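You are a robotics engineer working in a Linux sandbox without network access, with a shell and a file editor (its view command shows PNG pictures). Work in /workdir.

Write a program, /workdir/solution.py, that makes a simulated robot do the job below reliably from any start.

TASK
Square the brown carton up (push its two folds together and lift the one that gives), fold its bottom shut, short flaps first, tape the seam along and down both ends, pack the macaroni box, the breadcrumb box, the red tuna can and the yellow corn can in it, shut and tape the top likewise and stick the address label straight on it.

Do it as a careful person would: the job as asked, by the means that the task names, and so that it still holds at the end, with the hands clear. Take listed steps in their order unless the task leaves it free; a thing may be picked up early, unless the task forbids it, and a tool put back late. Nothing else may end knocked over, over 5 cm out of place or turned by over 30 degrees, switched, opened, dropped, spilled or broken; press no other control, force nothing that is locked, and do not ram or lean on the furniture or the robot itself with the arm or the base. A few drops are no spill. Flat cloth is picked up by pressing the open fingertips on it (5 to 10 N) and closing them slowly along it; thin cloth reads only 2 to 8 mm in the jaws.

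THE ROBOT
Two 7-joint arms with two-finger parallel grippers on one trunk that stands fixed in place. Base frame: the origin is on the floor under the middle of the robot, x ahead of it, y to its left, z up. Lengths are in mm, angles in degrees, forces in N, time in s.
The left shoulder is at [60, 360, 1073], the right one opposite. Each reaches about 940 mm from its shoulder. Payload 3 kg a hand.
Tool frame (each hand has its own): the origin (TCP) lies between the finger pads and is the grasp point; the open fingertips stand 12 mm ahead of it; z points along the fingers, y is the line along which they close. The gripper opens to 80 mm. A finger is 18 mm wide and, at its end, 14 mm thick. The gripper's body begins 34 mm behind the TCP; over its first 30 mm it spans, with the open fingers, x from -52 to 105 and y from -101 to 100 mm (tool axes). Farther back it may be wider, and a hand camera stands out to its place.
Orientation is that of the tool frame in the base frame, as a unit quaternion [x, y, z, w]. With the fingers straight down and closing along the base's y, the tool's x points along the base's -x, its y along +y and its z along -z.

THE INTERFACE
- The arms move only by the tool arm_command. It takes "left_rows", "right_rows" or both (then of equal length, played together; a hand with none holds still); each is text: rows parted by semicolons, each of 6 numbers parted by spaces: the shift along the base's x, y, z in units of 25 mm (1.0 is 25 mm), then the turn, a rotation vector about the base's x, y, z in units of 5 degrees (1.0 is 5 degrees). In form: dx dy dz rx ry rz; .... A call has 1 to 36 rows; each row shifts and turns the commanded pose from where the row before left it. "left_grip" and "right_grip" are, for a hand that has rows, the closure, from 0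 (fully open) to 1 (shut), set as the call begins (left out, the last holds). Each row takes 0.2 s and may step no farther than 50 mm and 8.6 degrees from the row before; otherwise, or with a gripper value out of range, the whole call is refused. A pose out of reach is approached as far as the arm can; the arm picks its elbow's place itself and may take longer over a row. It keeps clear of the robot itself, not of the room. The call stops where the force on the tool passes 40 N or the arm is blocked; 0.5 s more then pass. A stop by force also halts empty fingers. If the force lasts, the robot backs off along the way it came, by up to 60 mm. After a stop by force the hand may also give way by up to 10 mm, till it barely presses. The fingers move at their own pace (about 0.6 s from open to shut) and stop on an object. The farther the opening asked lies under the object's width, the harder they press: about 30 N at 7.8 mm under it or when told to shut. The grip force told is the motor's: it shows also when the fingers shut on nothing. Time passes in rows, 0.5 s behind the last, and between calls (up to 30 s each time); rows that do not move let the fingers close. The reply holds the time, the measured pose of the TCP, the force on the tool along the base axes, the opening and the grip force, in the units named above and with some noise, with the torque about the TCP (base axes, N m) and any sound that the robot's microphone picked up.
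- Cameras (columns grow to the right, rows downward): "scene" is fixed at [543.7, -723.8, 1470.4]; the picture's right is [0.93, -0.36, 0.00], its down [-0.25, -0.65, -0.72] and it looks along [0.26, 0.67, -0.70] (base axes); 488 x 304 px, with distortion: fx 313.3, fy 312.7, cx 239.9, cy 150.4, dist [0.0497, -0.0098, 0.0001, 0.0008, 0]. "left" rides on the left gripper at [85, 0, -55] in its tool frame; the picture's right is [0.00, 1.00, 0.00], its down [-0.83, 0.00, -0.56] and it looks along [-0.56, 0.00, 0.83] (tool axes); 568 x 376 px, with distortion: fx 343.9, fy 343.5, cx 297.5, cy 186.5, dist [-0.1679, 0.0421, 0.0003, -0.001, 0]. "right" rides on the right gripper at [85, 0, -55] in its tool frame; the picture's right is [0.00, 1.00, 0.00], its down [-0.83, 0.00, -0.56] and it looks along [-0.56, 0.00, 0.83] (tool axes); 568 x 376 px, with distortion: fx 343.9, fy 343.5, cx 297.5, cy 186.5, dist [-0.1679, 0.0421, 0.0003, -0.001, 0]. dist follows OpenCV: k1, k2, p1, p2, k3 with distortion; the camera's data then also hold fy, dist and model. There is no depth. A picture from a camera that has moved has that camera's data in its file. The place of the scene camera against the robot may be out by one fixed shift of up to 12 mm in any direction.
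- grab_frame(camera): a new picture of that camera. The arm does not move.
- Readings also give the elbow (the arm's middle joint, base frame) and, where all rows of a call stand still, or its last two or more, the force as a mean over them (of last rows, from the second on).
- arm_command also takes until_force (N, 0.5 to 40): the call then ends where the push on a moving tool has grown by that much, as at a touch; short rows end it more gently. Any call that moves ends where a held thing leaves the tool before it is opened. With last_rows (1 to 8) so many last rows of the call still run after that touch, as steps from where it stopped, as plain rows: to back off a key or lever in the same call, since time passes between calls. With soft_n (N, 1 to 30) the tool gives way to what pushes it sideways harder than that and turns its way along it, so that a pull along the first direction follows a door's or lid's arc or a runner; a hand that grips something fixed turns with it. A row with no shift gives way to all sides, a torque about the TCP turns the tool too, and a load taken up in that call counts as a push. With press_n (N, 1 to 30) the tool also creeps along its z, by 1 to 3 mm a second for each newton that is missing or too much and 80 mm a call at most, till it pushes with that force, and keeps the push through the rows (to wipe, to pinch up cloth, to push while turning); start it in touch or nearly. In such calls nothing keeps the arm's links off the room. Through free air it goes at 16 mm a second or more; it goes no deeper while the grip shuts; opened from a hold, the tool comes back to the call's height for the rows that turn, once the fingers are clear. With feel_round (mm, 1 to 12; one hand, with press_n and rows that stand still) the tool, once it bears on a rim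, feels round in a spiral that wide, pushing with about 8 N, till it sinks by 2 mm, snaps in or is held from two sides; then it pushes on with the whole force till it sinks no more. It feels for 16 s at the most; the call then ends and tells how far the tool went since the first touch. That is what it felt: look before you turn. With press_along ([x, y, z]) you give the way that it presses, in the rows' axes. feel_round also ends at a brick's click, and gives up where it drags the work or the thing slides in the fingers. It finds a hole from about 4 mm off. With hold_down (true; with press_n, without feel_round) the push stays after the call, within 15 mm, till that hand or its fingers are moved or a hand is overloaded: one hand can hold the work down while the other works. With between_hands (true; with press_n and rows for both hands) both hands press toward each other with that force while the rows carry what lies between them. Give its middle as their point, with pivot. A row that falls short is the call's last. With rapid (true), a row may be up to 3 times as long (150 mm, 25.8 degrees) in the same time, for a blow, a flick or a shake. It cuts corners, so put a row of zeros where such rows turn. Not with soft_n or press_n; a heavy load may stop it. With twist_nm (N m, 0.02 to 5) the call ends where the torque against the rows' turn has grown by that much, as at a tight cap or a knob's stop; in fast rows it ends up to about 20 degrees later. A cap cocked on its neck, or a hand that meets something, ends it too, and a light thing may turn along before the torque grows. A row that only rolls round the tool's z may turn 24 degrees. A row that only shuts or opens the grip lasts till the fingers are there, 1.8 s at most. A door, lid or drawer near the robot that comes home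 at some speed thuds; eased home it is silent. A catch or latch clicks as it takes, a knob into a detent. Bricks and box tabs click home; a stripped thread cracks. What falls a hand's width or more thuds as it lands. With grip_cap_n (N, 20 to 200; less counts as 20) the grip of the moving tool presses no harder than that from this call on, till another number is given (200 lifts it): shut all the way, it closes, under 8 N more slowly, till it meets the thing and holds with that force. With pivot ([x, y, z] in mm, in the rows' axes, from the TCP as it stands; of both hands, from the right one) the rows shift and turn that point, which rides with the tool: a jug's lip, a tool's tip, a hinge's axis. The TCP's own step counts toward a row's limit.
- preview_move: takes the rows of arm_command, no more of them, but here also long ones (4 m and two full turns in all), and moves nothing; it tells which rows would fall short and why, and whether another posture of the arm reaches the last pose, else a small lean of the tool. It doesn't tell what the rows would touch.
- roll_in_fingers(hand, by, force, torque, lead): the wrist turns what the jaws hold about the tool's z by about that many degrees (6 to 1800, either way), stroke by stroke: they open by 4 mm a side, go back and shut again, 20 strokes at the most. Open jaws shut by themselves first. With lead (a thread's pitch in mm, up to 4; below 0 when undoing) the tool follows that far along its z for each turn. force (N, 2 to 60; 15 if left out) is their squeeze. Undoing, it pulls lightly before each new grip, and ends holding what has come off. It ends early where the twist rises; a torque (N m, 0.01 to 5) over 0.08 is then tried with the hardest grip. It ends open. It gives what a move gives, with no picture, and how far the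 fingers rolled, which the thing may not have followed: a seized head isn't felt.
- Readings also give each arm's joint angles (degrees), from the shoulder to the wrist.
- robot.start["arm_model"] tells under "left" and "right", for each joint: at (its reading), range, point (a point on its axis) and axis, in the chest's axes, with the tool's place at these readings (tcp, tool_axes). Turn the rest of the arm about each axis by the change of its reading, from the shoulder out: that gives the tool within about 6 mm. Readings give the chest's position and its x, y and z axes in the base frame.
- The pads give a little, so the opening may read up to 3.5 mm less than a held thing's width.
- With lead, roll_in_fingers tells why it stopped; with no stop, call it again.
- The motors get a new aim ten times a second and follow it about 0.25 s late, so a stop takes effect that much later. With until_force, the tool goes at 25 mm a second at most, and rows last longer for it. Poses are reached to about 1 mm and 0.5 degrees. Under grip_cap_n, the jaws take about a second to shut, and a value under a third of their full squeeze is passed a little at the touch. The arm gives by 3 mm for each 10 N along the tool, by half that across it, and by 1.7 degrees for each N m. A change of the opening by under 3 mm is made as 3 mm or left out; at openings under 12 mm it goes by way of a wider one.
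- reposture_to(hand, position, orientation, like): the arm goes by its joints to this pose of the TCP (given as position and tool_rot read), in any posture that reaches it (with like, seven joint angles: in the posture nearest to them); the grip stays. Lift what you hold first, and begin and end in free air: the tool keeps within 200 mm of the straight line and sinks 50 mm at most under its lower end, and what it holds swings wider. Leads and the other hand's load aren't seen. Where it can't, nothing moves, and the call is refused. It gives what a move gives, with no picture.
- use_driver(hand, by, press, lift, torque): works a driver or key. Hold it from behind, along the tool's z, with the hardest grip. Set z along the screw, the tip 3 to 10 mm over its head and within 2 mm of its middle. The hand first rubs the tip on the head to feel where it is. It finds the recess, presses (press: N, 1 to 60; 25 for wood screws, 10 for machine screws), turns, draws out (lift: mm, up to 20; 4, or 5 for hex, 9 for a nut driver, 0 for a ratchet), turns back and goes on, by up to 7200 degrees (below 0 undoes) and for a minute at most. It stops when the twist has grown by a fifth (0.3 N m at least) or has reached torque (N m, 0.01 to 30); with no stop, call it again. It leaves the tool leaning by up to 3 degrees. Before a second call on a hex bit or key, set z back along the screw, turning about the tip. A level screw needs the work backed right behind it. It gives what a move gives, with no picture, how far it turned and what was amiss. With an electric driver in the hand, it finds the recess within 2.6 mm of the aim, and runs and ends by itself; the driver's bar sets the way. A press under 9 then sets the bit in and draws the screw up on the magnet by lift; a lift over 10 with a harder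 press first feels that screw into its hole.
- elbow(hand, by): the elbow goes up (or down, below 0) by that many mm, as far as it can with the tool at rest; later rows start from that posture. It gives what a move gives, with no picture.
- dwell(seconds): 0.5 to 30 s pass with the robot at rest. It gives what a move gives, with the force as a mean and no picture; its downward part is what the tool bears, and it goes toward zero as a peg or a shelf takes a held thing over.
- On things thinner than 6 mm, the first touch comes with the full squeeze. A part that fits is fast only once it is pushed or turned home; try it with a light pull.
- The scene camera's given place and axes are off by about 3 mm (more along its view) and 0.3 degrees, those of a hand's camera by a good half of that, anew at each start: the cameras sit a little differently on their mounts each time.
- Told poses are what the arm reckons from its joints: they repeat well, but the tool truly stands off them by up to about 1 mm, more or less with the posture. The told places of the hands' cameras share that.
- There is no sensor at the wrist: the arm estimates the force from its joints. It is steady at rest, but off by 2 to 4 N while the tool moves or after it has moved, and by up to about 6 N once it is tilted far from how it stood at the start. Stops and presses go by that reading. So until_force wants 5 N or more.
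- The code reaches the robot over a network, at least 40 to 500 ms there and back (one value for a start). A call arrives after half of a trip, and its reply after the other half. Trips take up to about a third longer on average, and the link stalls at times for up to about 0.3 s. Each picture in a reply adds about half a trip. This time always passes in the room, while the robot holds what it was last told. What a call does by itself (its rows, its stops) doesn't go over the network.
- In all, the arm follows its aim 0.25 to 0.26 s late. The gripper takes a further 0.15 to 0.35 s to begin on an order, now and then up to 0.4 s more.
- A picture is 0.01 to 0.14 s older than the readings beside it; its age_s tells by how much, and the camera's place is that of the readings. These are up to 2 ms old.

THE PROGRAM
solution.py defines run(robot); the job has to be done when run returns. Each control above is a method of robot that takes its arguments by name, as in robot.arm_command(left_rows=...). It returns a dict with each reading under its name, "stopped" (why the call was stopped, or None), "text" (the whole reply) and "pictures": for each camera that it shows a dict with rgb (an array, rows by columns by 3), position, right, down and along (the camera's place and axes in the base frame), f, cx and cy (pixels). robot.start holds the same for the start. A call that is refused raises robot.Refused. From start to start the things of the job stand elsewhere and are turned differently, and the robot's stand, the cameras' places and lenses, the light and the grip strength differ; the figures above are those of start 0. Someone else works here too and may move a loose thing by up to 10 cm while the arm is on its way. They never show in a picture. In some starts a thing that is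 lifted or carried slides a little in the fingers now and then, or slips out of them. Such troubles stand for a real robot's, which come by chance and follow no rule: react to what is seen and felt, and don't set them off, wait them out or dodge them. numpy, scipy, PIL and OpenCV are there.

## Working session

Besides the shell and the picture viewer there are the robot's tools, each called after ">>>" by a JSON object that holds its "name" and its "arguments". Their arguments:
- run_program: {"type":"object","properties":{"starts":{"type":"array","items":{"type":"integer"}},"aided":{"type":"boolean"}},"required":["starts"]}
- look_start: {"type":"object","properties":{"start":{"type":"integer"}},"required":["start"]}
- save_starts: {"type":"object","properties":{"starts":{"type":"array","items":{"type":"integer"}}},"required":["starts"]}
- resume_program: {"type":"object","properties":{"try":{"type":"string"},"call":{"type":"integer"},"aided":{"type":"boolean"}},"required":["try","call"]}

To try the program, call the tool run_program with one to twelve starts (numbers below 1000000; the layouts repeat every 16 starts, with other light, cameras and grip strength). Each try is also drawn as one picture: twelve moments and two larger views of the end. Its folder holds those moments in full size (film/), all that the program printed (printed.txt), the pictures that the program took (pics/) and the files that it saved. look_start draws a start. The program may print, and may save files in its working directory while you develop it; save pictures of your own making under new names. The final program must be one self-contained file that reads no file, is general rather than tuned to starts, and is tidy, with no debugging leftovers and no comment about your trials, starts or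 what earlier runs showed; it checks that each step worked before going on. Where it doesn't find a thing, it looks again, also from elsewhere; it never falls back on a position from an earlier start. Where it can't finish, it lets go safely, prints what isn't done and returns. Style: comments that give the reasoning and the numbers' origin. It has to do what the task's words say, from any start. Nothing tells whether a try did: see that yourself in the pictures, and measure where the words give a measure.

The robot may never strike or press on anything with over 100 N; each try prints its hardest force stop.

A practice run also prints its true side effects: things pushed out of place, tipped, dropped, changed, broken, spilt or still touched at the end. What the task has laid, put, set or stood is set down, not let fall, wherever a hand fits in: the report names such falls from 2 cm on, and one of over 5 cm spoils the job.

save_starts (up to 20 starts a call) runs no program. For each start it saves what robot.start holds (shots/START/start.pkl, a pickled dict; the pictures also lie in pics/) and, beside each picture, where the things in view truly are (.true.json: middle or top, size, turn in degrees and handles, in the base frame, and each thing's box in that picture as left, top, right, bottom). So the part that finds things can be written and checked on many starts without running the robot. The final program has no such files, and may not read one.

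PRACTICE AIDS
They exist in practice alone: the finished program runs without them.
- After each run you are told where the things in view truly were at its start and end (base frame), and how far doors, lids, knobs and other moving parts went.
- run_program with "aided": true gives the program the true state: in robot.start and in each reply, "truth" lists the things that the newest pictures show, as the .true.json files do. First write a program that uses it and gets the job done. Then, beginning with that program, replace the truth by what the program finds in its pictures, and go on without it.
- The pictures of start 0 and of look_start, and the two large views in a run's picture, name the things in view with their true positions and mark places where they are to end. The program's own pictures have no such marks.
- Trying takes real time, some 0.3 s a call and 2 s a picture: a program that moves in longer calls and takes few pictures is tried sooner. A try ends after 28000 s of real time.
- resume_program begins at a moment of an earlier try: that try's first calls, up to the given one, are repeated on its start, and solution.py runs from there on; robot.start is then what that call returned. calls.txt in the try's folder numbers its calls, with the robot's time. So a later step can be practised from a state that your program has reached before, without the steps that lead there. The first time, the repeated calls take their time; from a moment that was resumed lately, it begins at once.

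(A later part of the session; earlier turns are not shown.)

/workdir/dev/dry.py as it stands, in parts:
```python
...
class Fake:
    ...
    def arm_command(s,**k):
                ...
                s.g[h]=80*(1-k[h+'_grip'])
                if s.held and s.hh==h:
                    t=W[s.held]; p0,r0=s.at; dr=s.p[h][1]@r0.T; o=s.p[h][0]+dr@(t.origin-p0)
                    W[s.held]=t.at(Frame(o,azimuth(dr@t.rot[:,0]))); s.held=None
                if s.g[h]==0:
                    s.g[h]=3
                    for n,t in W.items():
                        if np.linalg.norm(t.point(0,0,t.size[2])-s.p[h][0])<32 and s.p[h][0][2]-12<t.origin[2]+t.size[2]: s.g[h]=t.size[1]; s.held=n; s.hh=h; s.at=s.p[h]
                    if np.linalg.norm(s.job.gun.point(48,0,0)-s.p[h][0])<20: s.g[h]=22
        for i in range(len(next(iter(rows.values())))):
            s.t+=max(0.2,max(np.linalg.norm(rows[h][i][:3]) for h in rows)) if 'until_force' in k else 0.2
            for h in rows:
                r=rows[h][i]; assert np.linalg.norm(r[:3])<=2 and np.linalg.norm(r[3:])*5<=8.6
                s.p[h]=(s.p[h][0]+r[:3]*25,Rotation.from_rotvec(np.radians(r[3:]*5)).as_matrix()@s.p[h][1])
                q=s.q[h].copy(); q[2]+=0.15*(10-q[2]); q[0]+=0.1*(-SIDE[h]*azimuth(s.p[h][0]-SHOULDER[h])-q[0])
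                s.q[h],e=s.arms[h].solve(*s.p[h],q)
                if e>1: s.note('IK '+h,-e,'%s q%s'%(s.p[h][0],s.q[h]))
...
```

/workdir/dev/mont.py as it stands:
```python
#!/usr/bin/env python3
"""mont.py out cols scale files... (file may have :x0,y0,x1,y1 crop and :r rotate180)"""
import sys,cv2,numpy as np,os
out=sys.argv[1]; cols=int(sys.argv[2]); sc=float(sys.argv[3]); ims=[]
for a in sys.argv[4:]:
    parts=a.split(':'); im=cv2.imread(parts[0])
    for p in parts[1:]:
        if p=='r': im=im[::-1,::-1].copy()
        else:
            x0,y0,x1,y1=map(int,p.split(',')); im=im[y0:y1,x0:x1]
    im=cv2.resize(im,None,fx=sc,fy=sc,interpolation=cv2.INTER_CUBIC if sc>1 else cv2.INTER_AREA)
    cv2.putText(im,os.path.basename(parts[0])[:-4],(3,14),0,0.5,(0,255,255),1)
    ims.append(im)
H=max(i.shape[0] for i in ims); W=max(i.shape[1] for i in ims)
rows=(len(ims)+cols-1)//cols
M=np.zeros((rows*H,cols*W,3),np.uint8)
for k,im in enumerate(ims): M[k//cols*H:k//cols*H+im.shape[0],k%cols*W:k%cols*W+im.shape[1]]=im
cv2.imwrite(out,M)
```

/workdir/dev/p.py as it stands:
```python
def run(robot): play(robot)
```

```bash
cd /workdir && sed -n 80,140p dev/dry.py; sed -i 's/s.job.gun.point(48,0,0)/s.job.gun.point(GUN_GRIP,0,0)/' dev/dry.py; (timeout 560 python3 dev/dry.py 0 1 3 4 5 6 7 8 > /tmp/d1.txt 2>&1 & timeout 560 python3 dev/dry.py 2 9 10 11 12 13 14 15 > /tmp/d2.txt 2>&1; wait); cat /tmp/d1.txt /tmp/d2.txt | cut -c1-170 | head -90
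```

```text
    global W,see_table,see_flat,see_goods,see_gun,see_label,see_carton,see_tube,shows_tape,area_inside
    T=layout(s)
    W={n:Block(Frame(vec(*T[TN[n]]['centre'])-Z*SIZES[n][2]/2,T[TN[n]]['yaw']),SIZES[n],n in CANS) for n in SIZES}
    def see_table(v): return 548.,EDGE[s]
    def see_flat(v,g=None):
        t=T['brown carton']; return g or Frame((t['centre'][0],t['centre'][1],TABLE),t['yaw']+90).moved(0,-75,0)
    def see_goods(v,n,g=None): return W[n]
    def see_gun(v,g=None): t=T['red tape gun']; return g or Frame(t['handles'][0],t['yaw'])
    def see_label(v,g=None): t=T['address label']; return g or Frame(t['centre'],t['yaw']+90).moved(-57,0,0)
    def see_carton(v,g,*f): g.shear=0; g.right_flap=-47; return g
    see_tube=see_carton

    def shows_tape(*a): return True
    def area_inside(*a): return 9999
    Job.look=lambda j,h: j.hands.call('grab_frame',camera=h)
    f=Fake(pickle.load(open(f'shots/{s}/start.pkl','rb'))); job=f.job=Job(f); acts=[]; todo=[move] if move else []
    def wrap(n):
        o=getattr(job,n)
        def w(*a,**k):
            nm=a[1]
            r=o(*a,**k)
            acts.append('%s %s >%s'%({'shift_goods':'shif','slide_goods':'pull'}[n],nm[:4],job.things[nm].origin[:2])); return r
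        setattr(job,n,w)
    wrap('shift_goods'); wrap('slide_goods')
    odr=job.drag_carton
    def dr(g,*a):
        if np.linalg.norm(g.origin-job.carton.origin)>20: acts.append('drag %s'%(g.origin-job.carton.origin)[:2])
        odr(g,*a)
    job.drag_carton=dr
    ost=job.still_there
    def st(h,n):
        fr=sys._getframe(1)
        if fr.f_code.co_name=='slide_goods':
            if f.g[h]==80 and np.linalg.norm(job.things[n].origin-fr.f_locals['thing'].origin)>1: W[n]=job.things[n]
        if todo and todo[0][0]==n and todo[0][1]==bool(job.carton):
            _,_,a,l=todo.pop(); t=W[n].at(Frame(W[n].origin+l*heading(a),W[n].yaw)); o=t.outline()
            others=[th for k,th in job.things.items() if k!=n and not k.startswith('flaps') and not(k=='flat' and job.carton)]
            if min(th.distance(o) for th in others)<5 or o[:,0].min()<548 or o[:,1].max()>EDGE[s] or o[:,0].max()>1000: raise KeyError
            acts.append('MOVED %s>%s'%(W[n].origin[:2],t.origin[:2])); W[n]=t
        return ost(h,n)
    job.still_there=st
    osl=job.slide_flat
    def sl(goal):
        a=job.flat; p=Frame((goal.origin[0],a.origin[1],TABLE)); d={}
        for u,v in ((a,p),(p,goal)):
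            for t in np.linspace(0,1,8):
                B=job.things['flat'].at(Frame(u.origin+t*(v.origin-u.origin),u.yaw+t*(v.yaw-u.yaw)))
                for n,th in job.things.items():
                    if n!='flat': d[n]=min(d.get(n,99),B.distance(th.outline()))
        acts.append('slide %s y%.0f %s'%((goal.origin-a.origin)[:2],a.yaw,{n[:4]:int(x) for n,x in d.items() if x<6} or '')); osl(goal)
    job.slide_flat=sl
    ok=True; t0=time.process_time()
    for i,(name,step) in enumerate(job.steps()):
        f.step=name
        if move and i in (1,2,3,4,5,6,7,8):
            job.carton=job.work.moved(0,0,UPRIGHT_RIM-TABLE); job.things.pop('flat',0); continue
        if move and i>12: break
        try: step()
        except Trouble as e: acts.append('FAILED %s: %s'%(name,e)); ok=False; break
        except KeyError:
            if move: return None
layout 0  t831 327 63 cpu6 work [ 668. -132.] shif corn >[586. 113.]; slide [-47.   2.] y-2 ; pull brea >[ 854. -339.]; shif brea >[ 828. -277.]; shif maca >[ 828. -277.]
     make_room/slide_goods:288 right near breadcrumb box -1 [ 860. -338.  788.]
     make_room/slide_goods:288 right near tape roll 3 [ 860. -338.  788.]
     tape/take_gun:641 right near tape roll 3 [ 713. -527.  819.]
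     tape/take_gun:643 right near tape roll 3 [ 713. -527.  779.]
     tape/tape:618 right near tape roll 3 [ 713. -527.  779.]
     tape/tape:619 right near tape roll 3 [ 713. -527.  816.]
layout 1  t851 340 66 cpu6 work [ 668. -175.] shif tuna >[676.  59.]; shif corn >[586.  59.]; slide [-55.   5.] y0 ; pull brea >[ 846. -394.]; shif brea >[ 828. -320.]; s
     tape/take_gun:641 right near tape roll 3 [ 713. -669.  819.]
     tape/take_gun:643 right near tape roll 3 [ 713. -669.  779.]
     tape/tape:618 right near tape roll 3 [ 713. -669.  779.]
     tape/tape:619 right near tape roll 3 [ 713. -669.  816.]
layout 3  t843 331 64 cpu9 work [668. -25.] slide [-55.   2.] y0 ; pull brea >[ 865. -211.]; pull brea >[ 840. -236.]; shif brea >[ 828. -170.]; pull maca >[860. -19.]; s
     make_room/slide_goods:288 right near tape roll 1 [ 849. -232.  788.]
     make_room/slide_goods:288 left near macaroni box -11 [868. -18. 794.]
     tape/take_gun:641 right near tape roll 3 [ 713. -420.  819.]
     tape/take_gun:643 right near tape roll 3 [ 713. -420.  779.]
     tape/tape:618 right near tape roll 3 [ 713. -420.  779.]
     tape/tape:619 right near tape roll 3 [ 713. -420.  816.]
     pack_tuna/pick:197 left near feeder 3 [688. 279. 787.]
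layout 4  t836 332 64 cpu6 work [ 668. -194.] shif tuna >[676.   4.]; shif corn >[586.   4.]; slide [-55.  52.] y0 ; shif brea >[ 828. -349.]; shif maca >[ 828. -349.]
     make_room/shift_goods:239 left near tuna can 3 [676.   1. 781.]
     make_room/shift_goods:239 right near macaroni box 4 [ 829. -346.  779.]
     tape/take_gun:641 right near tape roll 3 [ 713. -717.  819.]
     tape/take_gun:643 right near tape roll 3 [ 713. -717.  779.]
     tape/run_gun:679 IK right -4 [ 378. -194.  977.] q[ 65. -34. -73. 170.  90.  53. -63.]
     tape/tape:618 right near tape roll 3 [ 713. -717.  779.]
     tape/tape:619 right near tape roll 3 [ 713. -717.  816.]
layout 5  t853 336 65 cpu7 work [ 668. -175.] shif tuna >[721.  68.]; slide [-55.   2.] y0 ; pull brea >[ 874. -292.]; shif brea >[ 828. -320.]; pull maca >[ 873. -156.];
     make_room/slide_goods:287 right near feeder 3 [ 925. -108.  800.]
     make_room/slide_goods:288 right near macaroni box -6 [ 879. -154.  794.]
     tape/take_gun:641 right near tape roll 3 [ 713. -620.  819.]
     tape/take_gun:643 right near tape roll 3 [ 713. -620.  779.]
     tape/tape:618 right near tape roll 3 [ 713. -620.  779.]
     tape/tape:619 right near tape roll 3 [ 713. -620.  816.]
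layout 6  t820 316 60 cpu6 work [ 668. -128.] slide [-15.   0.] y17 ; shif brea >[ 828. -273.]; pull maca >[ 863. -148.]; shif maca >[ 828. -273.]
     make_room/shift_goods:239 right near breadcrumb box 1 [ 829. -276.  779.]
     tape/take_gun:641 right near tape roll 3 [ 713. -526.  819.]
     tape/take_gun:643 right near tape roll 3 [ 713. -526.  779.]
     tape/tape:618 right near tape roll 3 [ 713. -526.  779.]
     tape/tape:619 right near tape roll 3 [ 713. -526.  816.]
layout 7  t853 341 66 cpu6 work [ 668. -175.] shif corn >[586.  38.]; shif tuna >[676.  38.]; slide [-64.  44.] y-2 {'tape': 0}; shif brea >[ 828. -320.]; pull maca >[ 86
     tape/take_gun:641 right near tape roll 3 [ 721. -660.  819.]
     tape/take_gun:643 right near tape roll 3 [ 721. -660.  779.]
     tape/tape:618 right near tape roll 3 [ 721. -660.  779.]
     tape/tape:619 right near tape roll 3 [ 721. -660.  816.]
     stand_upright/quarter_turn:483 left near feeder 3 [701. -68. 891.]
layout 8  t853 335 64 cpu6 work [668. -48.] shif tuna >[616. 208.]; shif corn >[586. 288.]; slide [-33.   2.] y-4 ; shif brea >[ 828. -193.]; shif maca >[ 828. -193.]
     make_room/pick:197 left near feeder 3 [649. 137. 782.]
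     make_room/pick:199 left near feeder 3 [649. 137. 790.]
     upend/quarter_turn:483 left near feeder 3 [690.  94. 899.]
     tape/take_gun:641 right near tape roll 3 [ 713. -443.  819.]
     tape/take_gun:643 right near tape roll 3 [ 713. -443.  779.]
     tape/tape:618 right near tape roll 3 [ 713. -443.  779.]
     tape/tape:619 right near tape roll 3 [ 713. -443.  816.]
     pack_tuna/pick:196 IK left -11 [599. 235. 818.] q[ 160.  -30. -151.  141.   -3.  -12. -205.]
     pack_tuna/pick:197 IK left -29 [613. 210. 787.] q[ 160.  -37. -151.  136.   -5.  -13. -205.]
     pack_tuna/pick:199 IK left -28 [613. 210. 795.] q[ 160.  -36. -150.  136.   -5.  -12. -205.]
     pack_corn/pick:197 left near feeder 4 [586. 289. 792.]
layout 2  t787 305 58 cpu5 work [ 668. -138.] slide [-41.   0.] y16 {'maca': 1}; shif brea >[ 828. -283.]; shif maca >[ 828. -283.]
     tape/take_gun:641 right near tape roll 3 [ 713. -536.  819.]
     tape/take_gun:643 right near tape roll 3 [ 713. -536.  779.]
     tape/tape:618 right near tape roll 3 [ 713. -536.  779.]
     tape/tape:619 right near tape roll 3 [ 713. -536.  816.]
     pack_corn/pick:197 left near feeder 4 [762. 116. 792.]
layout 9  t830 327 63 cpu7 work [ 668. -175.] shif tuna >[736.  48.]; slide [-55.  37.] y0 {'brea': 2}; shif brea >[ 828. -320.]; pull maca >[ 852. -188.]; shif maca >[ 8
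     make_room/shift_goods:239 right near breadcrumb box -7 [ 829. -321.  780.]
     square_up/lift_fold:425 left near corn can 2 [660. -52. 763.]
     tape/take_gun:641 right near tape roll 3 [ 712. -577.  819.]
     tape/take_gun:643 right near tape roll 3 [ 712. -577.  779.]
     tape/tape:618 right near tape roll 3 [ 712. -577.  779.]
     tape/tape:619 right near tape roll 3 [ 712. -577.  816.]
layout 10  t860 342 66 cpu7 work [ 668. -175.] shif tuna >[721.  63.]; shif corn >[586.  63.]; slide [-55.   2.] y0 ; shif brea >[ 828. -320.]; pull maca >[ 855. -117.]; 
     make_room/shift_goods:239 left near tuna can -6 [721.  63. 782.]
     make_room/pick:197 right near macaroni box 4 [ 913. -216.  779.]
     tape/take_gun:641 right near tape roll 3 [ 713. -570.  819.]
     tape/take_gun:643 right near tape roll 3 [ 713. -570.  779.]
     tape/tape:618 right near tape roll 3 [ 713. -570.  779.]
     tape/tape:619 right near tape roll 3 [ 713. -570.  816.]
layout 11  t798 306 58 cpu5 work [ 668. -125.] slide [-55.   2.] y0 ; shif brea >[ 828. -270.]; shif maca >[ 828. -270.]
     tape/take_gun:641 right near tape roll 3 [ 713. -520.  819.]
     tape/take_gun:643 right near tape roll 3 [ 713. -520.  779.]
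     tape/tape:618 right near tape roll 3 [ 713. -520.  779.]
     tape/tape:619 right near tape roll 3 [ 713. -520.  816.]
layout 12  t853 336 65 cpu7 work [ 668. -175.] shif tuna >[586.  23.]; slide [-65.  27.] y19 {'brea': 3}; pull brea >[ 864. -364.]; shif brea >[ 828. -320.]; pull maca >[
     make_room/shift_goods:239 left near corn can 3 [586.  23. 782.]
     tape/take_gun:641 right near tape roll 3 [ 713. -696.  819.]
     tape/take_gun:643 right near tape roll 3 [ 713. -696.  779.]
     tape/tape:618 right near tape roll 3 [ 713. -696.  779.]
     tape/tape:619 right near tape roll 3 [ 713. -696.  816.]
```

```bash
cd /workdir && dev/b p.py
```

```text
(no output)
```

>>> {"name": "run_program", "arguments": {"starts": [21,8,9,4,1,10,13,14], "aided": true}}

```text
start 21: the program ran to its end; ended at 444 s after 170 calls; force stops 0; side effects: none; picture: runs/054_start21/film.png
truly, at the start (base frame, mm): brown carton middle [723.0, -225.0, 752.0], turned -90.0 degrees; macaroni box middle [919.0, -110.0, 770.0], turned 51.0 degrees; brown carton inside top [678.0, -225.0, 828.0], turned -90.0 degrees; breadcrumb box middle [939.0, -292.0, 767.0], turned -68.0 degrees; red tuna can middle [752.0, 11.0, 769.0], turned -93.0 degrees; yellow corn can middle [634.0, 60.0, 771.0], turned 133.0 degrees; address label middle [848.0, 45.0, 825.0], turned -90.0 degrees; label feeder middle [874.0, 45.0, 787.0], turned -90.0 degrees; brown carton back bottom flap middle [634.0, -375.0, 761.0], turned to 0.0 degrees (shut 90.0, open 0.0); brown carton front bottom flap middle [634.0, -225.0, 752.0], turned to 0.0 degrees (shut 90.0, open 0.0); brown carton left bottom flap middle [638.0, -190.0, 758.0], turned to 0.0 degrees (shut 90.0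, open 0.0); brown carton back wall middle [723.0, -375.0, 761.0], turned to 178.0 degrees (shut 90.0, open 0.0); brown carton left wall middle [723.0, -190.0, 758.0], turned to 2.0 degrees (shut 90.0, open 0.0)
truly, at the end (base frame, mm): brown carton middle [163.0, -346.0, 53.0], turned 112.0 degrees; macaroni box middle [829.0, -320.0, 804.0], turned 91.0 degrees; brown carton inside top [234.0, -317.0, 8.0], turned 112.0 degrees; breadcrumb box middle [826.0, -319.0, 767.0], turned 90.0 degrees; red tuna can middle [719.0, 63.0, 769.0], turned -123.0 degrees; address label middle [848.0, 45.0, 825.0], turned -90.0 degrees; label feeder middle [874.0, 45.0, 787.0], turned -90.0 degrees
truly, parts that move: brown carton back bottom flap turns from 90 (shut) to 0 (open) degrees: 0 at the start, -62.1 to 90.3 on the way, 90.3 at the end; brown carton front bottom flap turns from 90 (shut) to 0 (open) degrees: 0 at the start, -63.8 to 90.3 on the way, 89.8 at the end; brown carton left bottom flap turns from 90 (shut) to 0 (open) degrees: 0 at the start, 0 to 127.7 on the way, 90 at the end; brown carton back wall turns from 90 (shut) to 0 (open) degrees: 178 at the start, 45 to 178 on the way, 92.5 at the end; brown carton left wall turns from 90 (shut) to 0 (open) degrees: 2 at the start, 2 to 135 on the way, 87.4 at the end; brown carton back top flap turns from 90 (shut) to 0 (open) degrees: 0 at the start, -1.1 to 1 on the way, 0 at the end; brown carton left top flap turns from 90 (shut) to 0 (open) degrees: 0 at the start, 0 to 0 on the way, -0 at the end; brown carton front top flap turns from 90 (shut) to 0 (open) degrees: 0 at the start, 0 to 3 on the way, 1.8 at the end
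FAILED tape the bottom did not see the carton as it should stand

start 8: the program ran to its end; ended at 976 s after 339 calls; force stops 0; side effects: none; picture: runs/054_start8/film.png
truly, at the start (base frame, mm): brown carton middle [706.0, -48.0, 752.0], turned -94.0 degrees; macaroni box middle [913.0, -88.0, 770.0], turned 174.0 degrees; brown carton inside top [661.0, -44.0, 828.0], turned -94.0 degrees; breadcrumb box middle [882.0, -182.0, 767.0], turned 9.0 degrees; red tuna can middle [649.0, 137.0, 769.0], turned 130.0 degrees; yellow corn can middle [915.0, 127.0, 771.0], turned 164.0 degrees; address label middle [756.0, 235.0, 825.0], turned -74.0 degrees; label feeder middle [781.0, 242.0, 787.0], turned -74.0 degrees; brown carton left bottom flap middle [624.0, -6.0, 758.0], turned to 0.0 degrees (shut 90.0, open 0.0); brown carton back bottom flap middle [606.0, -190.0, 761.0], turned to 0.0 degrees (shut 90.0, open 0.0); brown carton right bottom flap middle [607.0, -226.0, 754.0], turned to -0.0 degrees (shut 90.0, open 0.0); brown carton left wall middle [708.0, -13.0, 758.0], turned to 2.0 degrees (shut 90.0, open 0.0); brown carton front bottom flap middle [617.0, -41.0, 752.0], turned to 0.0 degrees (shut 90.0, open 0.0); brown carton back wall middle [694.0, -197.0, 761.0], turned to 178.0 degrees (shut 90.0, open 0.0); brown carton right wall middle [692.0, -232.0, 754.0], turned to 2.0 degrees (shut 90.0, open 0.0); brown carton left top flap middle [793.0, -19.0, 758.0], turned to 0.0 degrees (shut 90.0, open 0.0)
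truly, at the end (base frame, mm): brown carton middle [658.0, -125.0, 802.0], turned 179.0 degrees; address label middle [655.0, -13.0, 855.0], turned -91.0 degrees; brown carton right top flap middle [584.0, -45.0, 849.0], turned to 89.9 degrees (shut 90.0, open 0.0); brown carton back top flap middle [655.0, -9.0, 853.0], turned to 90.2 degrees (shut 90.0, open 0.0); brown carton front top flap middle [659.0, -87.0, 853.0], turned to 90.2 degrees (shut 90.0, open 0.0); brown carton right wall middle [545.0, -46.0, 802.0], turned to 87.8 degrees (shut 90.0, open 0.0); brown carton back wall middle [656.0, 29.0, 802.0], turned to 92.2 degrees (shut 90.0, open 0.0); brown carton left top flap middle [731.0, -51.0, 849.0], turned to 89.9 degrees (shut 90.0, open 0.0); brown carton back bottom flap middle [655.0, -9.0, 752.0], turned to 90.0 degrees (shut 90.0, open 0.0); brown carton left wall middle [769.0, -50.0, 802.0], turned to 87.8 degrees (shut 90.0, open 0.0); label feeder middle [781.0, 242.0, 787.0], turned -74.0 degrees
truly, parts that move: brown carton left bottom flap turns from 90 (shut) to 0 (open) degrees: 0 at the start, 0 to 128.3 on the way, 89.7 at the end; brown carton back bottom flap turns from 90 (shut) to 0 (open) degrees: 0 at the start, -63.3 to 90.3 on the way, 90 at the end; brown carton right bottom flap turns from 90 (shut) to 0 (open) degrees: -0 at the start, -1.3 to 127.6 on the way, 89.7 at the end; brown carton left wall turns from 90 (shut) to 0 (open) degrees: 2 at the start, 2 to 135 on the way, 87.8 at the end; brown carton front bottom flap turns from 90 (shut) to 0 (open) degrees: 0 at the start, -63.4 to 90.3 on the way, 90 at the end; brown carton back wall turns from 90 (shut) to 0 (open) degrees: 178 at the start, 45 to 178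 on the way, 92.2 at the end; brown carton right wall turns from 90 (shut) to 0 (open) degrees: 2 at the start, 2 to 135 on the way, 87.8 at the end; brown carton left top flap turns from 90 (shut) to 0 (open) degrees: 0 at the start, 0 to 124.9 on the way, 89.9 at the end

start 9: the program ran to its end; ended at 876 s after 379 calls; force stops 0; side effects: none; picture: runs/054_start9/film.png
truly, at the start (base frame, mm): macaroni box middle [915.0, -171.0, 770.0], turned -85.0 degrees; brown carton inside top [679.0, -191.0, 828.0], turned -101.0 degrees; breadcrumb box middle [902.0, -356.0, 767.0], turned -27.0 degrees; red tuna can middle [761.0, -2.0, 769.0], turned -95.0 degrees; yellow corn can middle [658.0, 84.0, 771.0], turned -166.0 degrees; address label middle [905.0, 82.0, 825.0], turned -79.0 degrees; brown carton back bottom flap middle [608.0, -330.0, 761.0], turned to 0.0 degrees (shut 90.0, open 0.0); brown carton back wall middle [695.0, -347.0, 761.0], turned to 178.0 degrees (shut 90.0, open 0.0); brown carton front bottom flap middle [636.0, -183.0, 752.0], turned to 0.0 degrees (shut 90.0, open 0.0); brown carton back top flap middle [782.0, -364.0, 761.0], turned to 0.0 degrees (shut 90.0, open 0.0); brown carton left bottom flap middle [646.0, -149.0, 758.0], turned to 0.0 degrees (shut 90.0, open 0.0); brown carton left wall middle [730.0, -165.0, 758.0], turned to 2.0 degrees (shut 90.0, open 0.0); red tape gun middle [746.0, -553.0, 779.0], turned 11.0 degrees; brown carton front top flap middle [810.0, -217.0, 752.0], turned to 0.0 degrees (shut 90.0, open 0.0); brown carton left top flap middle [813.0, -181.0, 758.0], turned to 0.0 degrees (shut 90.0, open 0.0)
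truly, at the end (base frame, mm): brown carton middle [697.0, -250.0, 802.0], turned -180.0 degrees; address label middle [694.0, -136.0, 856.0], turned -90.0 degrees; brown carton right top flap middle [620.0, -172.0, 849.0], turned to 89.9 degrees (shut 90.0, open 0.0); brown carton back top flap middle [691.0, -134.0, 853.0], turned to 90.2 degrees (shut 90.0, open 0.0); brown carton front top flap middle [697.0, -212.0, 853.0], turned to 90.2 degrees (shut 90.0, open 0.0); brown carton right wall middle [582.0, -173.0, 802.0], turned to 87.6 degrees (shut 90.0, open 0.0); brown carton back wall middle [691.0, -96.0, 802.0], turned to 92.4 degrees (shut 90.0, open 0.0); brown carton left top flap middle [768.0, -174.0, 849.0], turned to 89.9 degrees (shut 90.0, open 0.0); brown carton left wall middle [806.0, -173.0, 802.0], turned to 87.6 degrees (shut 90.0, open 0.0)
truly, parts that move: brown carton back bottom flap turns from 90 (shut) to 0 (open) degrees: 0 at the start, -63.7 to 90.3 on the way, 90 at the end; brown carton back wall turns from 90 (shut) to 0 (open) degrees: 178 at the start, 45 to 178 on the way, 92.4 at the end; brown carton front bottom flap turns from 90 (shut) to 0 (open) degrees: 0 at the start, -63.7 to 90.3 on the way, 90 at the end; brown carton back top flap turns from 90 (shut) to 0 (open) degrees: 0 at the start, -83.1 to 90.3 on the way, 90.2 at the end; brown carton left bottom flap turns from 90 (shut) to 0 (open) degrees: 0 at the start, 0 to 128 on the way, 89.7 at the end; brown carton left wall turns from 90 (shut) to 0 (open) degrees: 2 at the start, 2 to 135 on the way, 87.6 at the end; brown carton front top flap turns from 90 (shut) to 0 (open) degrees: 0 at the start, -82.8 to 90.3 on the way, 90.2 at the end; brown carton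 left top flap turns from 90 (shut) to 0 (open) degrees: 0 at the start, 0 to 117.6 on the way, 89.9 at the end

start 4: the program ran to its end; ended at 853 s after 344 calls; force stops 0; side effects: none; picture: runs/054_start4/film.png
truly, at the start (base frame, mm): macaroni box middle [924.0, -263.0, 770.0], turned -142.0 degrees; brown carton inside top [678.0, -325.0, 828.0], turned -90.0 degrees; breadcrumb box middle [924.0, -450.0, 767.0], turned 175.0 degrees; red tuna can middle [765.0, -9.0, 769.0], turned 10.0 degrees; yellow corn can middle [605.0, -130.0, 771.0], turned -32.0 degrees; address label middle [848.0, -55.0, 825.0], turned -90.0 degrees; brown carton back bottom flap middle [634.0, -475.0, 761.0], turned to 0.0 degrees (shut 90.0, open 0.0); brown carton front bottom flap middle [634.0, -325.0, 752.0], turned to 0.0 degrees (shut 90.0, open 0.0); brown carton right bottom flap middle [638.0, -510.0, 754.0], turned to -0.0 degrees (shut 90.0, open 0.0); brown carton left bottom flap middle [638.0, -290.0, 758.0], turned to 0.0 degrees (shut 90.0, open 0.0); brown carton back wall middle [723.0, -475.0, 761.0], turned to 178.0 degrees (shut 90.0, open 0.0); brown carton left wall middle [723.0, -290.0, 758.0], turned to 2.0 degrees (shut 90.0, open 0.0)
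truly, at the end (base frame, mm): brown carton middle [699.0, -267.0, 802.0], turned -179.0 degrees; address label middle [692.0, -155.0, 855.0], turned -89.0 degrees; brown carton right top flap middle [622.0, -189.0, 849.0], turned to 89.9 degrees (shut 90.0, open 0.0); brown carton back top flap middle [692.0, -152.0, 853.0], turned to 90.2 degrees (shut 90.0, open 0.0); brown carton front top flap middle [699.0, -229.0, 853.0], turned to 90.2 degrees (shut 90.0, open 0.0); brown carton right wall middle [583.0, -191.0, 802.0], turned to 87.4 degrees (shut 90.0, open 0.0); brown carton back wall middle [691.0, -113.0, 802.0], turned to 92.6 degrees (shut 90.0, open 0.0); brown carton left top flap middle [769.0, -191.0, 849.0], turned to 89.9 degrees (shut 90.0, open 0.0); brown carton left wall middle [807.0, -189.0, 802.0], turned to 87.4 degrees (shut 90.0, open 0.0)
truly, parts that move: brown carton back bottom flap turns from 90 (shut) to 0 (open) degrees: 0 at the start, -62.1 to 90.3 on the way, 90 at the end; brown carton front bottom flap turns from 90 (shut) to 0 (open) degrees: 0 at the start, -63.5 to 90.3 on the way, 90 at the end; brown carton right bottom flap turns from 90 (shut) to 0 (open) degrees: -0 at the start, -1.4 to 125.2 on the way, 89.7 at the end; brown carton left bottom flap turns from 90 (shut) to 0 (open) degrees: 0 at the start, 0 to 124.5 on the way, 89.7 at the end; brown carton back wall turns from 90 (shut) to 0 (open) degrees: 178 at the start, 45 to 178 on the way, 92.6 at the end; brown carton left wall turns from 90 (shut) to 0 (open) degrees: 2 at the start, 2 to 135 on the way, 87.4 at the end; brown carton left top flap turns from 90 (shut) to 0 (open) degrees: 0 at the start, 0 to 118.8 on the way, 89.9 at the end; brown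 carton back top flap turns from 90 (shut) to 0 (open) degrees: 0 at the start, -83.2 to 90.3 on the way, 90.2 at the end

start 1: the program ran to its end; ended at 1008 s after 389 calls; force stops 1, the hardest at 40 N; side effects: kit label is still touched; picture: runs/054_start1/film.png
truly, at the start (base frame, mm): brown carton middle [723.0, -275.0, 752.0], turned -90.0 degrees; macaroni box middle [915.0, -227.0, 770.0], turned -168.0 degrees; brown carton inside top [678.0, -275.0, 828.0], turned -90.0 degrees; breadcrumb box middle [909.0, -411.0, 767.0], turned -99.0 degrees; red tuna can middle [589.0, -2.0, 769.0], turned 174.0 degrees; yellow corn can middle [741.0, -17.0, 771.0], turned 44.0 degrees; address label middle [848.0, -5.0, 825.0], turned -90.0 degrees; brown carton back bottom flap middle [634.0, -425.0, 761.0], turned to 0.0 degrees (shut 90.0, open 0.0); brown carton right bottom flap middle [638.0, -460.0, 754.0], turned to -0.0 degrees (shut 90.0, open 0.0); brown carton front bottom flap middle [634.0, -275.0, 752.0], turned to 0.0 degrees (shut 90.0, open 0.0); brown carton back wall middle [723.0, -425.0, 761.0], turned to 178.0 degrees (shut 90.0, open 0.0); brown carton left bottom flap middle [638.0, -240.0, 758.0], turned to 0.0 degrees (shut 90.0, open 0.0); brown carton left wall middle [723.0, -240.0, 758.0], turned to 2.0 degrees (shut 90.0, open 0.0); brown carton back top flap middle [812.0, -425.0, 761.0], turned to 0.0 degrees (shut 90.0, open 0.0); red tape gun middle [747.0, -646.0, 779.0], turned 10.0 degrees; label feeder middle [874.0, -5.0, 787.0], turned -90.0 degrees
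truly, at the end (base frame, mm): brown carton middle [705.0, -252.0, 802.0], turned -179.0 degrees; address label middle [703.0, -140.0, 870.0], turned -89.0 degrees; brown carton right top flap middle [628.0, -175.0, 849.0], turned to 89.9 degrees (shut 90.0, open 0.0); brown carton back top flap middle [699.0, -137.0, 853.0], turned to 90.2 degrees (shut 90.0, open 0.0); brown carton front top flap middle [705.0, -214.0, 853.0], turned to 90.2 degrees (shut 90.0, open 0.0); brown carton back wall middle [698.0, -99.0, 802.0], turned to 92.1 degrees (shut 90.0, open 0.0); brown carton right wall middle [590.0, -177.0, 802.0], turned to 87.9 degrees (shut 90.0, open 0.0); brown carton left top flap middle [775.0, -176.0, 849.0], turned to 89.9 degrees (shut 90.0, open 0.0); brown carton back bottom flap middle [699.0, -137.0, 752.0], turned to 90.0 degrees (shut 90.0, open 0.0); brown carton left wall middle [813.0, -174.0, 802.0], turned to 87.9 degrees (shut 90.0, open 0.0); label feeder middle [874.0, -5.0, 787.0], turned -90.0 degrees; leaflet middle [1094.0, -370.0, 883.0], turned -90.0 degrees
truly, parts that move: brown carton back bottom flap turns from 90 (shut) to 0 (open) degrees: 0 at the start, -62.6 to 90.3 on the way, 90 at the end; brown carton right bottom flap turns from 90 (shut) to 0 (open) degrees: -0 at the start, -1.3 to 128 on the way, 89.7 at the end; brown carton front bottom flap turns from 90 (shut) to 0 (open) degrees: 0 at the start, -63.8 to 90.3 on the way, 90 at the end; brown carton back wall turns from 90 (shut) to 0 (open) degrees: 178 at the start, 45 to 178 on the way, 92.1 at the end; brown carton left bottom flap turns from 90 (shut) to 0 (open) degrees: 0 at the start, 0 to 123.5 on the way, 89.7 at the end; brown carton left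 wall turns from 90 (shut) to 0 (open) degrees: 2 at the start, 2 to 135 on the way, 87.9 at the end; brown carton back top flap turns from 90 (shut) to 0 (open) degrees: 0 at the start, -81.9 to 90.3 on the way, 90.2 at the end; brown carton left top flap turns from 90 (shut) to 0 (open) degrees: 0 at the start, 0 to 123.3 on the way, 89.9 at the end
FAILED stick the label on stopped in row 16 (right hand): the force on the tool passed its limit at 40 N (the readings are from after the stop); the commanded pose is now the measured one

start 10: the program ran to its end; ended at 562 s after 236 calls; force stops 0; side effects: kit carton back bottom is still touched; kit carton front bottom is still touched; picture: runs/054_start10/film.png
truly, at the start (base frame, mm): brown carton middle [723.0, -175.0, 752.0], turned -90.0 degrees; macaroni box middle [918.0, -100.0, 770.0], turned -87.0 degrees; brown carton inside top [678.0, -175.0, 828.0], turned -90.0 degrees; breadcrumb box middle [916.0, -215.0, 767.0], turned -178.0 degrees; red tuna can middle [691.0, 9.0, 769.0], turned -167.0 degrees; yellow corn can middle [601.0, -8.0, 771.0], turned 174.0 degrees; address label middle [848.0, 95.0, 825.0], turned -90.0 degrees; brown carton back bottom flap middle [634.0, -325.0, 761.0], turned to 0.0 degrees (shut 90.0, open 0.0); brown carton right bottom flap middle [638.0, -360.0, 754.0], turned to -0.0 degrees (shut 90.0, open 0.0); brown carton front bottom flap middle [634.0, -175.0, 752.0], turned to 0.0 degrees (shut 90.0, open 0.0); brown carton back wall middle [723.0, -325.0, 761.0], turned to 178.0 degrees (shut 90.0, open 0.0); brown carton right wall middle [723.0, -360.0, 754.0], turned to 2.0 degrees (shut 90.0, open 0.0); brown carton left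 bottom flap middle [638.0, -140.0, 758.0], turned to 0.0 degrees (shut 90.0, open 0.0); brown carton left wall middle [723.0, -140.0, 758.0], turned to 2.0 degrees (shut 90.0, open 0.0)
truly, at the end (base frame, mm): brown carton middle [638.0, -258.0, 876.0], turned 4.0 degrees; macaroni box middle [828.0, -322.0, 804.0], turned -90.0 degrees; brown carton inside top [633.0, -182.0, 921.0], turned 4.0 degrees; breadcrumb box middle [827.0, -322.0, 767.0], turned -90.0 degrees; red tuna can middle [720.0, 64.0, 769.0], turned -92.0 degrees; address label middle [848.0, 95.0, 825.0], turned -90.0 degrees; brown carton left bottom flap middle [562.0, -188.0, 923.0], turned to 90.0 degrees (shut 90.0, open 0.0); brown carton left wall middle [524.0, -189.0, 876.0], turned to 87.9 degrees (shut 90.0, open 0.0); brown carton front bottom flap middle [636.0, -220.0, 927.0], turned to 90.1 degrees (shut 90.0, open 0.0); brown carton back bottom flap middle [636.0, -143.0, 927.0], turned to 90.3 degrees (shut 90.0, open 0.0); brown carton back wall middle [633.0, -104.0, 876.0], turned to 92.1 degrees (shut 90.0, open 0.0); brown carton right bottom flap middle [709.0, -175.0, 923.0], turned to 90.0 degrees (shut 90.0, open 0.0); brown carton left top flap middle [524.0, -189.0, 791.0], turned to -0.0 degrees (shut 90.0, open 0.0); brown carton front top flap middle [638.0, -257.0, 788.0], turned to 1.1 degrees (shut 90.0, open 0.0); brown carton right wall middle [747.0, -174.0, 876.0], turned to 87.9 degrees (shut 90.0, open 0.0); brown carton right top flap middle [747.0, -174.0, 792.0], turned to 1.1 degrees (shut 90.0, open 0.0)
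truly, parts that move: brown carton back bottom flap turns from 90 (shut) to 0 (open) degrees: 0 at the start, -61.9 to 90.3 on the way, 90.3 at the end; brown carton right bottom flap turns from 90 (shut) to 0 (open) degrees: -0 at the start, -3.1 to 128.2 on the way, 90 at the end; brown carton front bottom flap turns from 90 (shut) to 0 (open) degrees: 0 at the start, -63.6 to 90.3 on the way, 90.1 at the end; brown carton back wall turns from 90 (shut) to 0 (open) degrees: 178 at the start, 45 to 178 on the way, 92.1 at the end; brown carton right wall turns from 90 (shut) to 0 (open) degrees: 2 at the start, 2 to 135 on the way, 87.9 at the end; brown carton left bottom flap turns from 90 (shut) to 0 (open) degrees: 0 at the start, 0 to 122.5 on the way, 90 at the end; brown carton left wall turns from 90 (shut) to 0 (open) degrees: 2 at the start, 2 to 135 on the way, 87.9 at the end; brown carton back top flap turns from 90 (shut) to 0 (open) degrees: 0 at the start, -1.3 to 1.9 on the way, 0.9 at the end
FAILED tape the bottom a pose was out of reach

start 13: the program ran to its end; ended at 935 s after 353 calls; force stops 0; side effects: none; picture: runs/054_start13/film.png
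truly, at the start (base frame, mm): brown carton middle [732.0, -185.0, 752.0], turned -95.0 degrees; macaroni box middle [910.0, -82.0, 770.0], turned 84.0 degrees; brown carton inside top [687.0, -181.0, 828.0], turned -95.0 degrees; breadcrumb box middle [894.0, -229.0, 767.0], turned 75.0 degrees; red tuna can middle [650.0, 51.0, 769.0], turned 90.0 degrees; yellow corn can middle [742.0, -2.0, 771.0], turned 24.0 degrees; address label middle [902.0, 76.0, 825.0], turned -109.0 degrees; brown carton back bottom flap middle [629.0, -326.0, 761.0], turned to 0.0 degrees (shut 90.0, open 0.0); brown carton back wall middle [718.0, -335.0, 761.0], turned to 178.0 degrees (shut 90.0, open 0.0); brown carton front bottom flap middle [643.0, -177.0, 752.0], turned to 0.0 degrees (shut 90.0, open 0.0); brown carton left bottom flap middle [651.0, -142.0, 758.0], turned to 0.0 degrees (shut 90.0, open 0.0); red tape gun middle [742.0, -518.0, 779.0], turned 9.0 degrees; brown carton back top flap middle [806.0, -343.0, 761.0], turned to 0.0 degrees (shut 90.0, open 0.0); brown carton left wall middle [735.0, -150.0, 758.0], turned to 2.0 degrees (shut 90.0, open 0.0); label feeder middle [927.0, 68.0, 787.0], turned -109.0 degrees
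truly, at the end (base frame, mm): brown carton middle [697.0, -254.0, 802.0], turned -180.0 degrees; address label middle [692.0, -142.0, 855.0], turned -90.0 degrees; brown carton right top flap middle [620.0, -175.0, 849.0], turned to 89.9 degrees (shut 90.0, open 0.0); brown carton back top flap middle [690.0, -138.0, 853.0], turned to 90.2 degrees (shut 90.0, open 0.0); brown carton front top flap middle [697.0, -215.0, 853.0], turned to 90.2 degrees (shut 90.0, open 0.0); brown carton right wall middle [582.0, -177.0, 802.0], turned to 87.5 degrees (shut 90.0, open 0.0); brown carton back wall middle [690.0, -100.0, 802.0], turned to 92.5 degrees (shut 90.0, open 0.0); brown carton left top flap middle [767.0, -178.0, 849.0], turned to 89.9 degrees (shut 90.0, open 0.0); brown carton left wall middle [805.0, -176.0, 802.0], turned to 87.5 degrees (shut 90.0, open 0.0); red tape gun middle [747.0, -518.0, 779.0], turned 9.0 degrees
truly, parts that move: brown carton back bottom flap turns from 90 (shut) to 0 (open) degrees: 0 at the start, -62.8 to 90.3 on the way, 90 at the end; brown carton back wall turns from 90 (shut) to 0 (open) degrees: 178 at the start, 45 to 178 on the way, 92.5 at the end; brown carton front bottom flap turns from 90 (shut) to 0 (open) degrees: 0 at the start, -63 to 90.3 on the way, 90 at the end; brown carton left bottom flap turns from 90 (shut) to 0 (open) degrees: 0 at the start, 0 to 127.9 on the way, 89.7 at the end; brown carton back top flap turns from 90 (shut) to 0 (open) degrees: 0 at the start, -81.4 to 90.3 on the way, 90.2 at the end; brown carton left wall turns from 90 (shut) to 0 (open) degrees: 2 at the start, 2 to 135 on the way, 87.5 at the end; brown carton left top flap turns from 90 (shut) to 0 (open) degrees: 0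 at the start, 0 to 122.9 on the way, 89.9 at the end; brown carton front top flap turns from 90 (shut) to 0 (open) degrees: 0 at the start, -82.7 to 90.3 on the way, 90.2 at the end

start 14: the program ran to its end; ended at 916 s after 320 calls; force stops 1, the hardest at 40 N; side effects: kit label is still touched; picture: runs/054_start14/film.png
truly, at the start (base frame, mm): macaroni box middle [900.0, -194.0, 770.0], turned 89.0 degrees; brown carton inside top [678.0, -225.0, 828.0], turned -90.0 degrees; breadcrumb box middle [900.0, -381.0, 767.0], turned 116.0 degrees; red tuna can middle [606.0, 68.0, 769.0], turned 83.0 degrees; yellow corn can middle [596.0, -59.0, 771.0], turned -109.0 degrees; address label middle [848.0, 45.0, 825.0], turned -90.0 degrees; brown carton back bottom flap middle [634.0, -375.0, 761.0], turned to 0.0 degrees (shut 90.0, open 0.0); brown carton front bottom flap middle [634.0, -225.0, 752.0], turned to 0.0 degrees (shut 90.0, open 0.0); brown carton right bottom flap middle [638.0, -410.0, 754.0], turned to -0.0 degrees (shut 90.0, open 0.0); brown carton left bottom flap middle [638.0, -190.0, 758.0], turned to 0.0 degrees (shut 90.0, open 0.0); brown carton back wall middle [723.0, -375.0, 761.0], turned to 178.0 degrees (shut 90.0, open 0.0); brown carton right wall middle [723.0, -410.0, 754.0], turned to 2.0 degrees (shut 90.0, open 0.0); brown carton left wall middle [723.0, -190.0, 758.0], turned to 2.0 degrees (shut 90.0, open 0.0); brown carton back top flap middle [812.0, -375.0, 761.0], turned to 0.0 degrees (shut 90.0, open 0.0); brown carton front top flap middle [812.0, -225.0, 752.0], turned to 0.0 degrees (shut 90.0, open 0.0); brown carton right top flap middle [808.0, -410.0, 754.0], turned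 to -0.0 degrees (shut 90.0, open 0.0)
truly, at the end (base frame, mm): brown carton middle [705.0, -251.0, 802.0], turned -179.0 degrees; address label middle [703.0, -139.0, 869.0], turned -89.0 degrees; brown carton right top flap middle [627.0, -174.0, 849.0], turned to 89.9 degrees (shut 90.0, open 0.0); brown carton back top flap middle [697.0, -136.0, 853.0], turned to 90.2 degrees (shut 90.0, open 0.0); brown carton front top flap middle [704.0, -213.0, 853.0], turned to 90.2 degrees (shut 90.0, open 0.0); brown carton back wall middle [696.0, -98.0, 802.0], turned to 92.5 degrees (shut 90.0, open 0.0); brown carton right wall middle [589.0, -176.0, 802.0], turned to 87.5 degrees (shut 90.0, open 0.0); brown carton left top flap middle [774.0, -174.0, 849.0], turned to 89.9 degrees (shut 90.0, open 0.0); brown carton left wall middle [812.0, -172.0, 802.0], turned to 87.5 degrees (shut 90.0, open 0.0); label feeder middle [874.0, 45.0, 787.0], turned -90.0 degrees; leaflet middle [1094.0, -320.0, 883.0], turned -90.0 degrees
truly, parts that move: brown carton back bottom flap turns from 90 (shut) to 0 (open) degrees: 0 at the start, -62.1 to 90.3 on the way, 90 at the end; brown carton front bottom flap turns from 90 (shut) to 0 (open) degrees: 0 at the start, -63 to 90.3 on the way, 90 at the end; brown carton right bottom flap turns from 90 (shut) to 0 (open) degrees: -0 at the start, -2.6 to 122.1 on the way, 89.7 at the end; brown carton left bottom flap turns from 90 (shut) to 0 (open) degrees: 0 at the start, 0 to 128 on the way, 89.7 at the end; brown carton back wall turns from 90 (shut) to 0 (open) degrees: 178 at the start, 45 to 178 on the way, 92.5 at the end; brown carton right wall turns from 90 (shut) to 0 (open) degrees: 2 at the start, 2 to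 135 on the way, 87.5 at the end; brown carton left wall turns from 90 (shut) to 0 (open) degrees: 2 at the start, 2 to 135 on the way, 87.5 at the end; brown carton back top flap turns from 90 (shut) to 0 (open) degrees: 0 at the start, -81.6 to 90.3 on the way, 90.2 at the end
FAILED stick the label on stopped in row 16 (right hand): the force on the tool passed its limit at 40 N (the readings are from after the stop); the commanded pose is now the measured one
```

```bash
cd /workdir; for r in 054_start1 054_start14 054_start13; do echo $r; grep -A24 'STEP 15' runs/$r/log.txt | grep '^#' | sed 's/ T [-0-9. ]* g/ g/' | cut -c1-135 | sed -n 9,13p; done; python3 dev/mont.py /tmp/m.png 3 1 $(ls runs/054_start1/pics/*.png | tail -3)
```

```text
054_start1
#382 t993 l lay_label:1642 e1.8/0.3 777.9 -3.9 873.6 F 2.0 0.4 -2.9 g0.4 q 46 53 -28 85 -49 5 -5 
#383 t996 l lay_label:1643 e1.0/0.3 697.4 -4.3 932.4 F 1.3 0.7 -2.8 g0.4 q 62 38 -39 105 -56 4 2 
#384 t998 l lay_label:1644 e1.3/0.3 679.2 -140.0 955.4 F 0.5 0.3 -0.7 g0.2 q 61 42 -26 88 -44 22 -5 
#385 t1002 l lay_label:1645 e1.4/0.1 651.1 -140.4 884.6 F 2.0 -0.2 0.0 g0.2 q 67 48 -32 92 -47 17 4 
#386 t1007 r lay_label:1647 e67.7/1.4 743.4 -141.6 965.0 F -0.8 1.4 0.1 g0.0 q 16 36 -11 88 65 69 62 stopped in row 16 (right hand): th
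054_start14
#313 t898 l lay_label:1642 e1.0/0.2 778.5 45.9 874.2 F 0.4 -2.5 -1.5 g0.2 q 50 52 -36 93 -38 -2 -13 
#314 t901 l lay_label:1643 e0.6/0.2 698.3 45.6 932.7 F 1.6 -1.9 -0.6 g0.2 q 68 40 -50 112 -42 -4 -8 
#315 t904 l lay_label:1644 e0.7/0.4 677.5 -139.3 956.6 F 0.1 -0.1 -2.6 g0.2 q 68 44 -34 89 -33 20 -11 
#316 t908 l lay_label:1645 e0.8/0.4 650.8 -140.9 884.5 F -1.3 -0.8 2.4 g0.2 q 73 51 -38 92 -36 15 0 
#317 t913 r lay_label:1647 e74.7/1.4 740.9 -143.8 972.0 F 2.3 -1.2 -0.9 g10.0 q 8 35 -2 89 59 66 63 stopped in row 16 (right hand): the
054_start13
#335 t892 l lay_label:1642 e0.7/0.2 836.1 99.2 875.2 F -1.8 0.4 -0.3 g0.2 q 16 53 -1 87 -19 -9 -72 
#336 t894 l lay_label:1643 e1.4/0.2 761.0 125.1 933.4 F -1.5 -0.2 0.4 g0.2 q 20 35 -6 111 -20 -15 -70 
#337 t898 l lay_label:1644 e1.4/0.2 671.8 -143.8 956.5 F -1.4 -0.1 -0.3 g0.2 q 82 53 -50 92 0 15 -33 
#338 t902 l lay_label:1645 e1.1/0.1 645.3 -142.1 883.8 F -1.8 3.1 -1.2 g0.2 q 85 59 -50 96 1 9 -27 
#339 t907 r lay_label:1647 e0.9/0.2 736.6 -145.8 897.2 F -3.1 -2.8 4.2 g0.0 q 14 41 -8 91 68 63 56 
```

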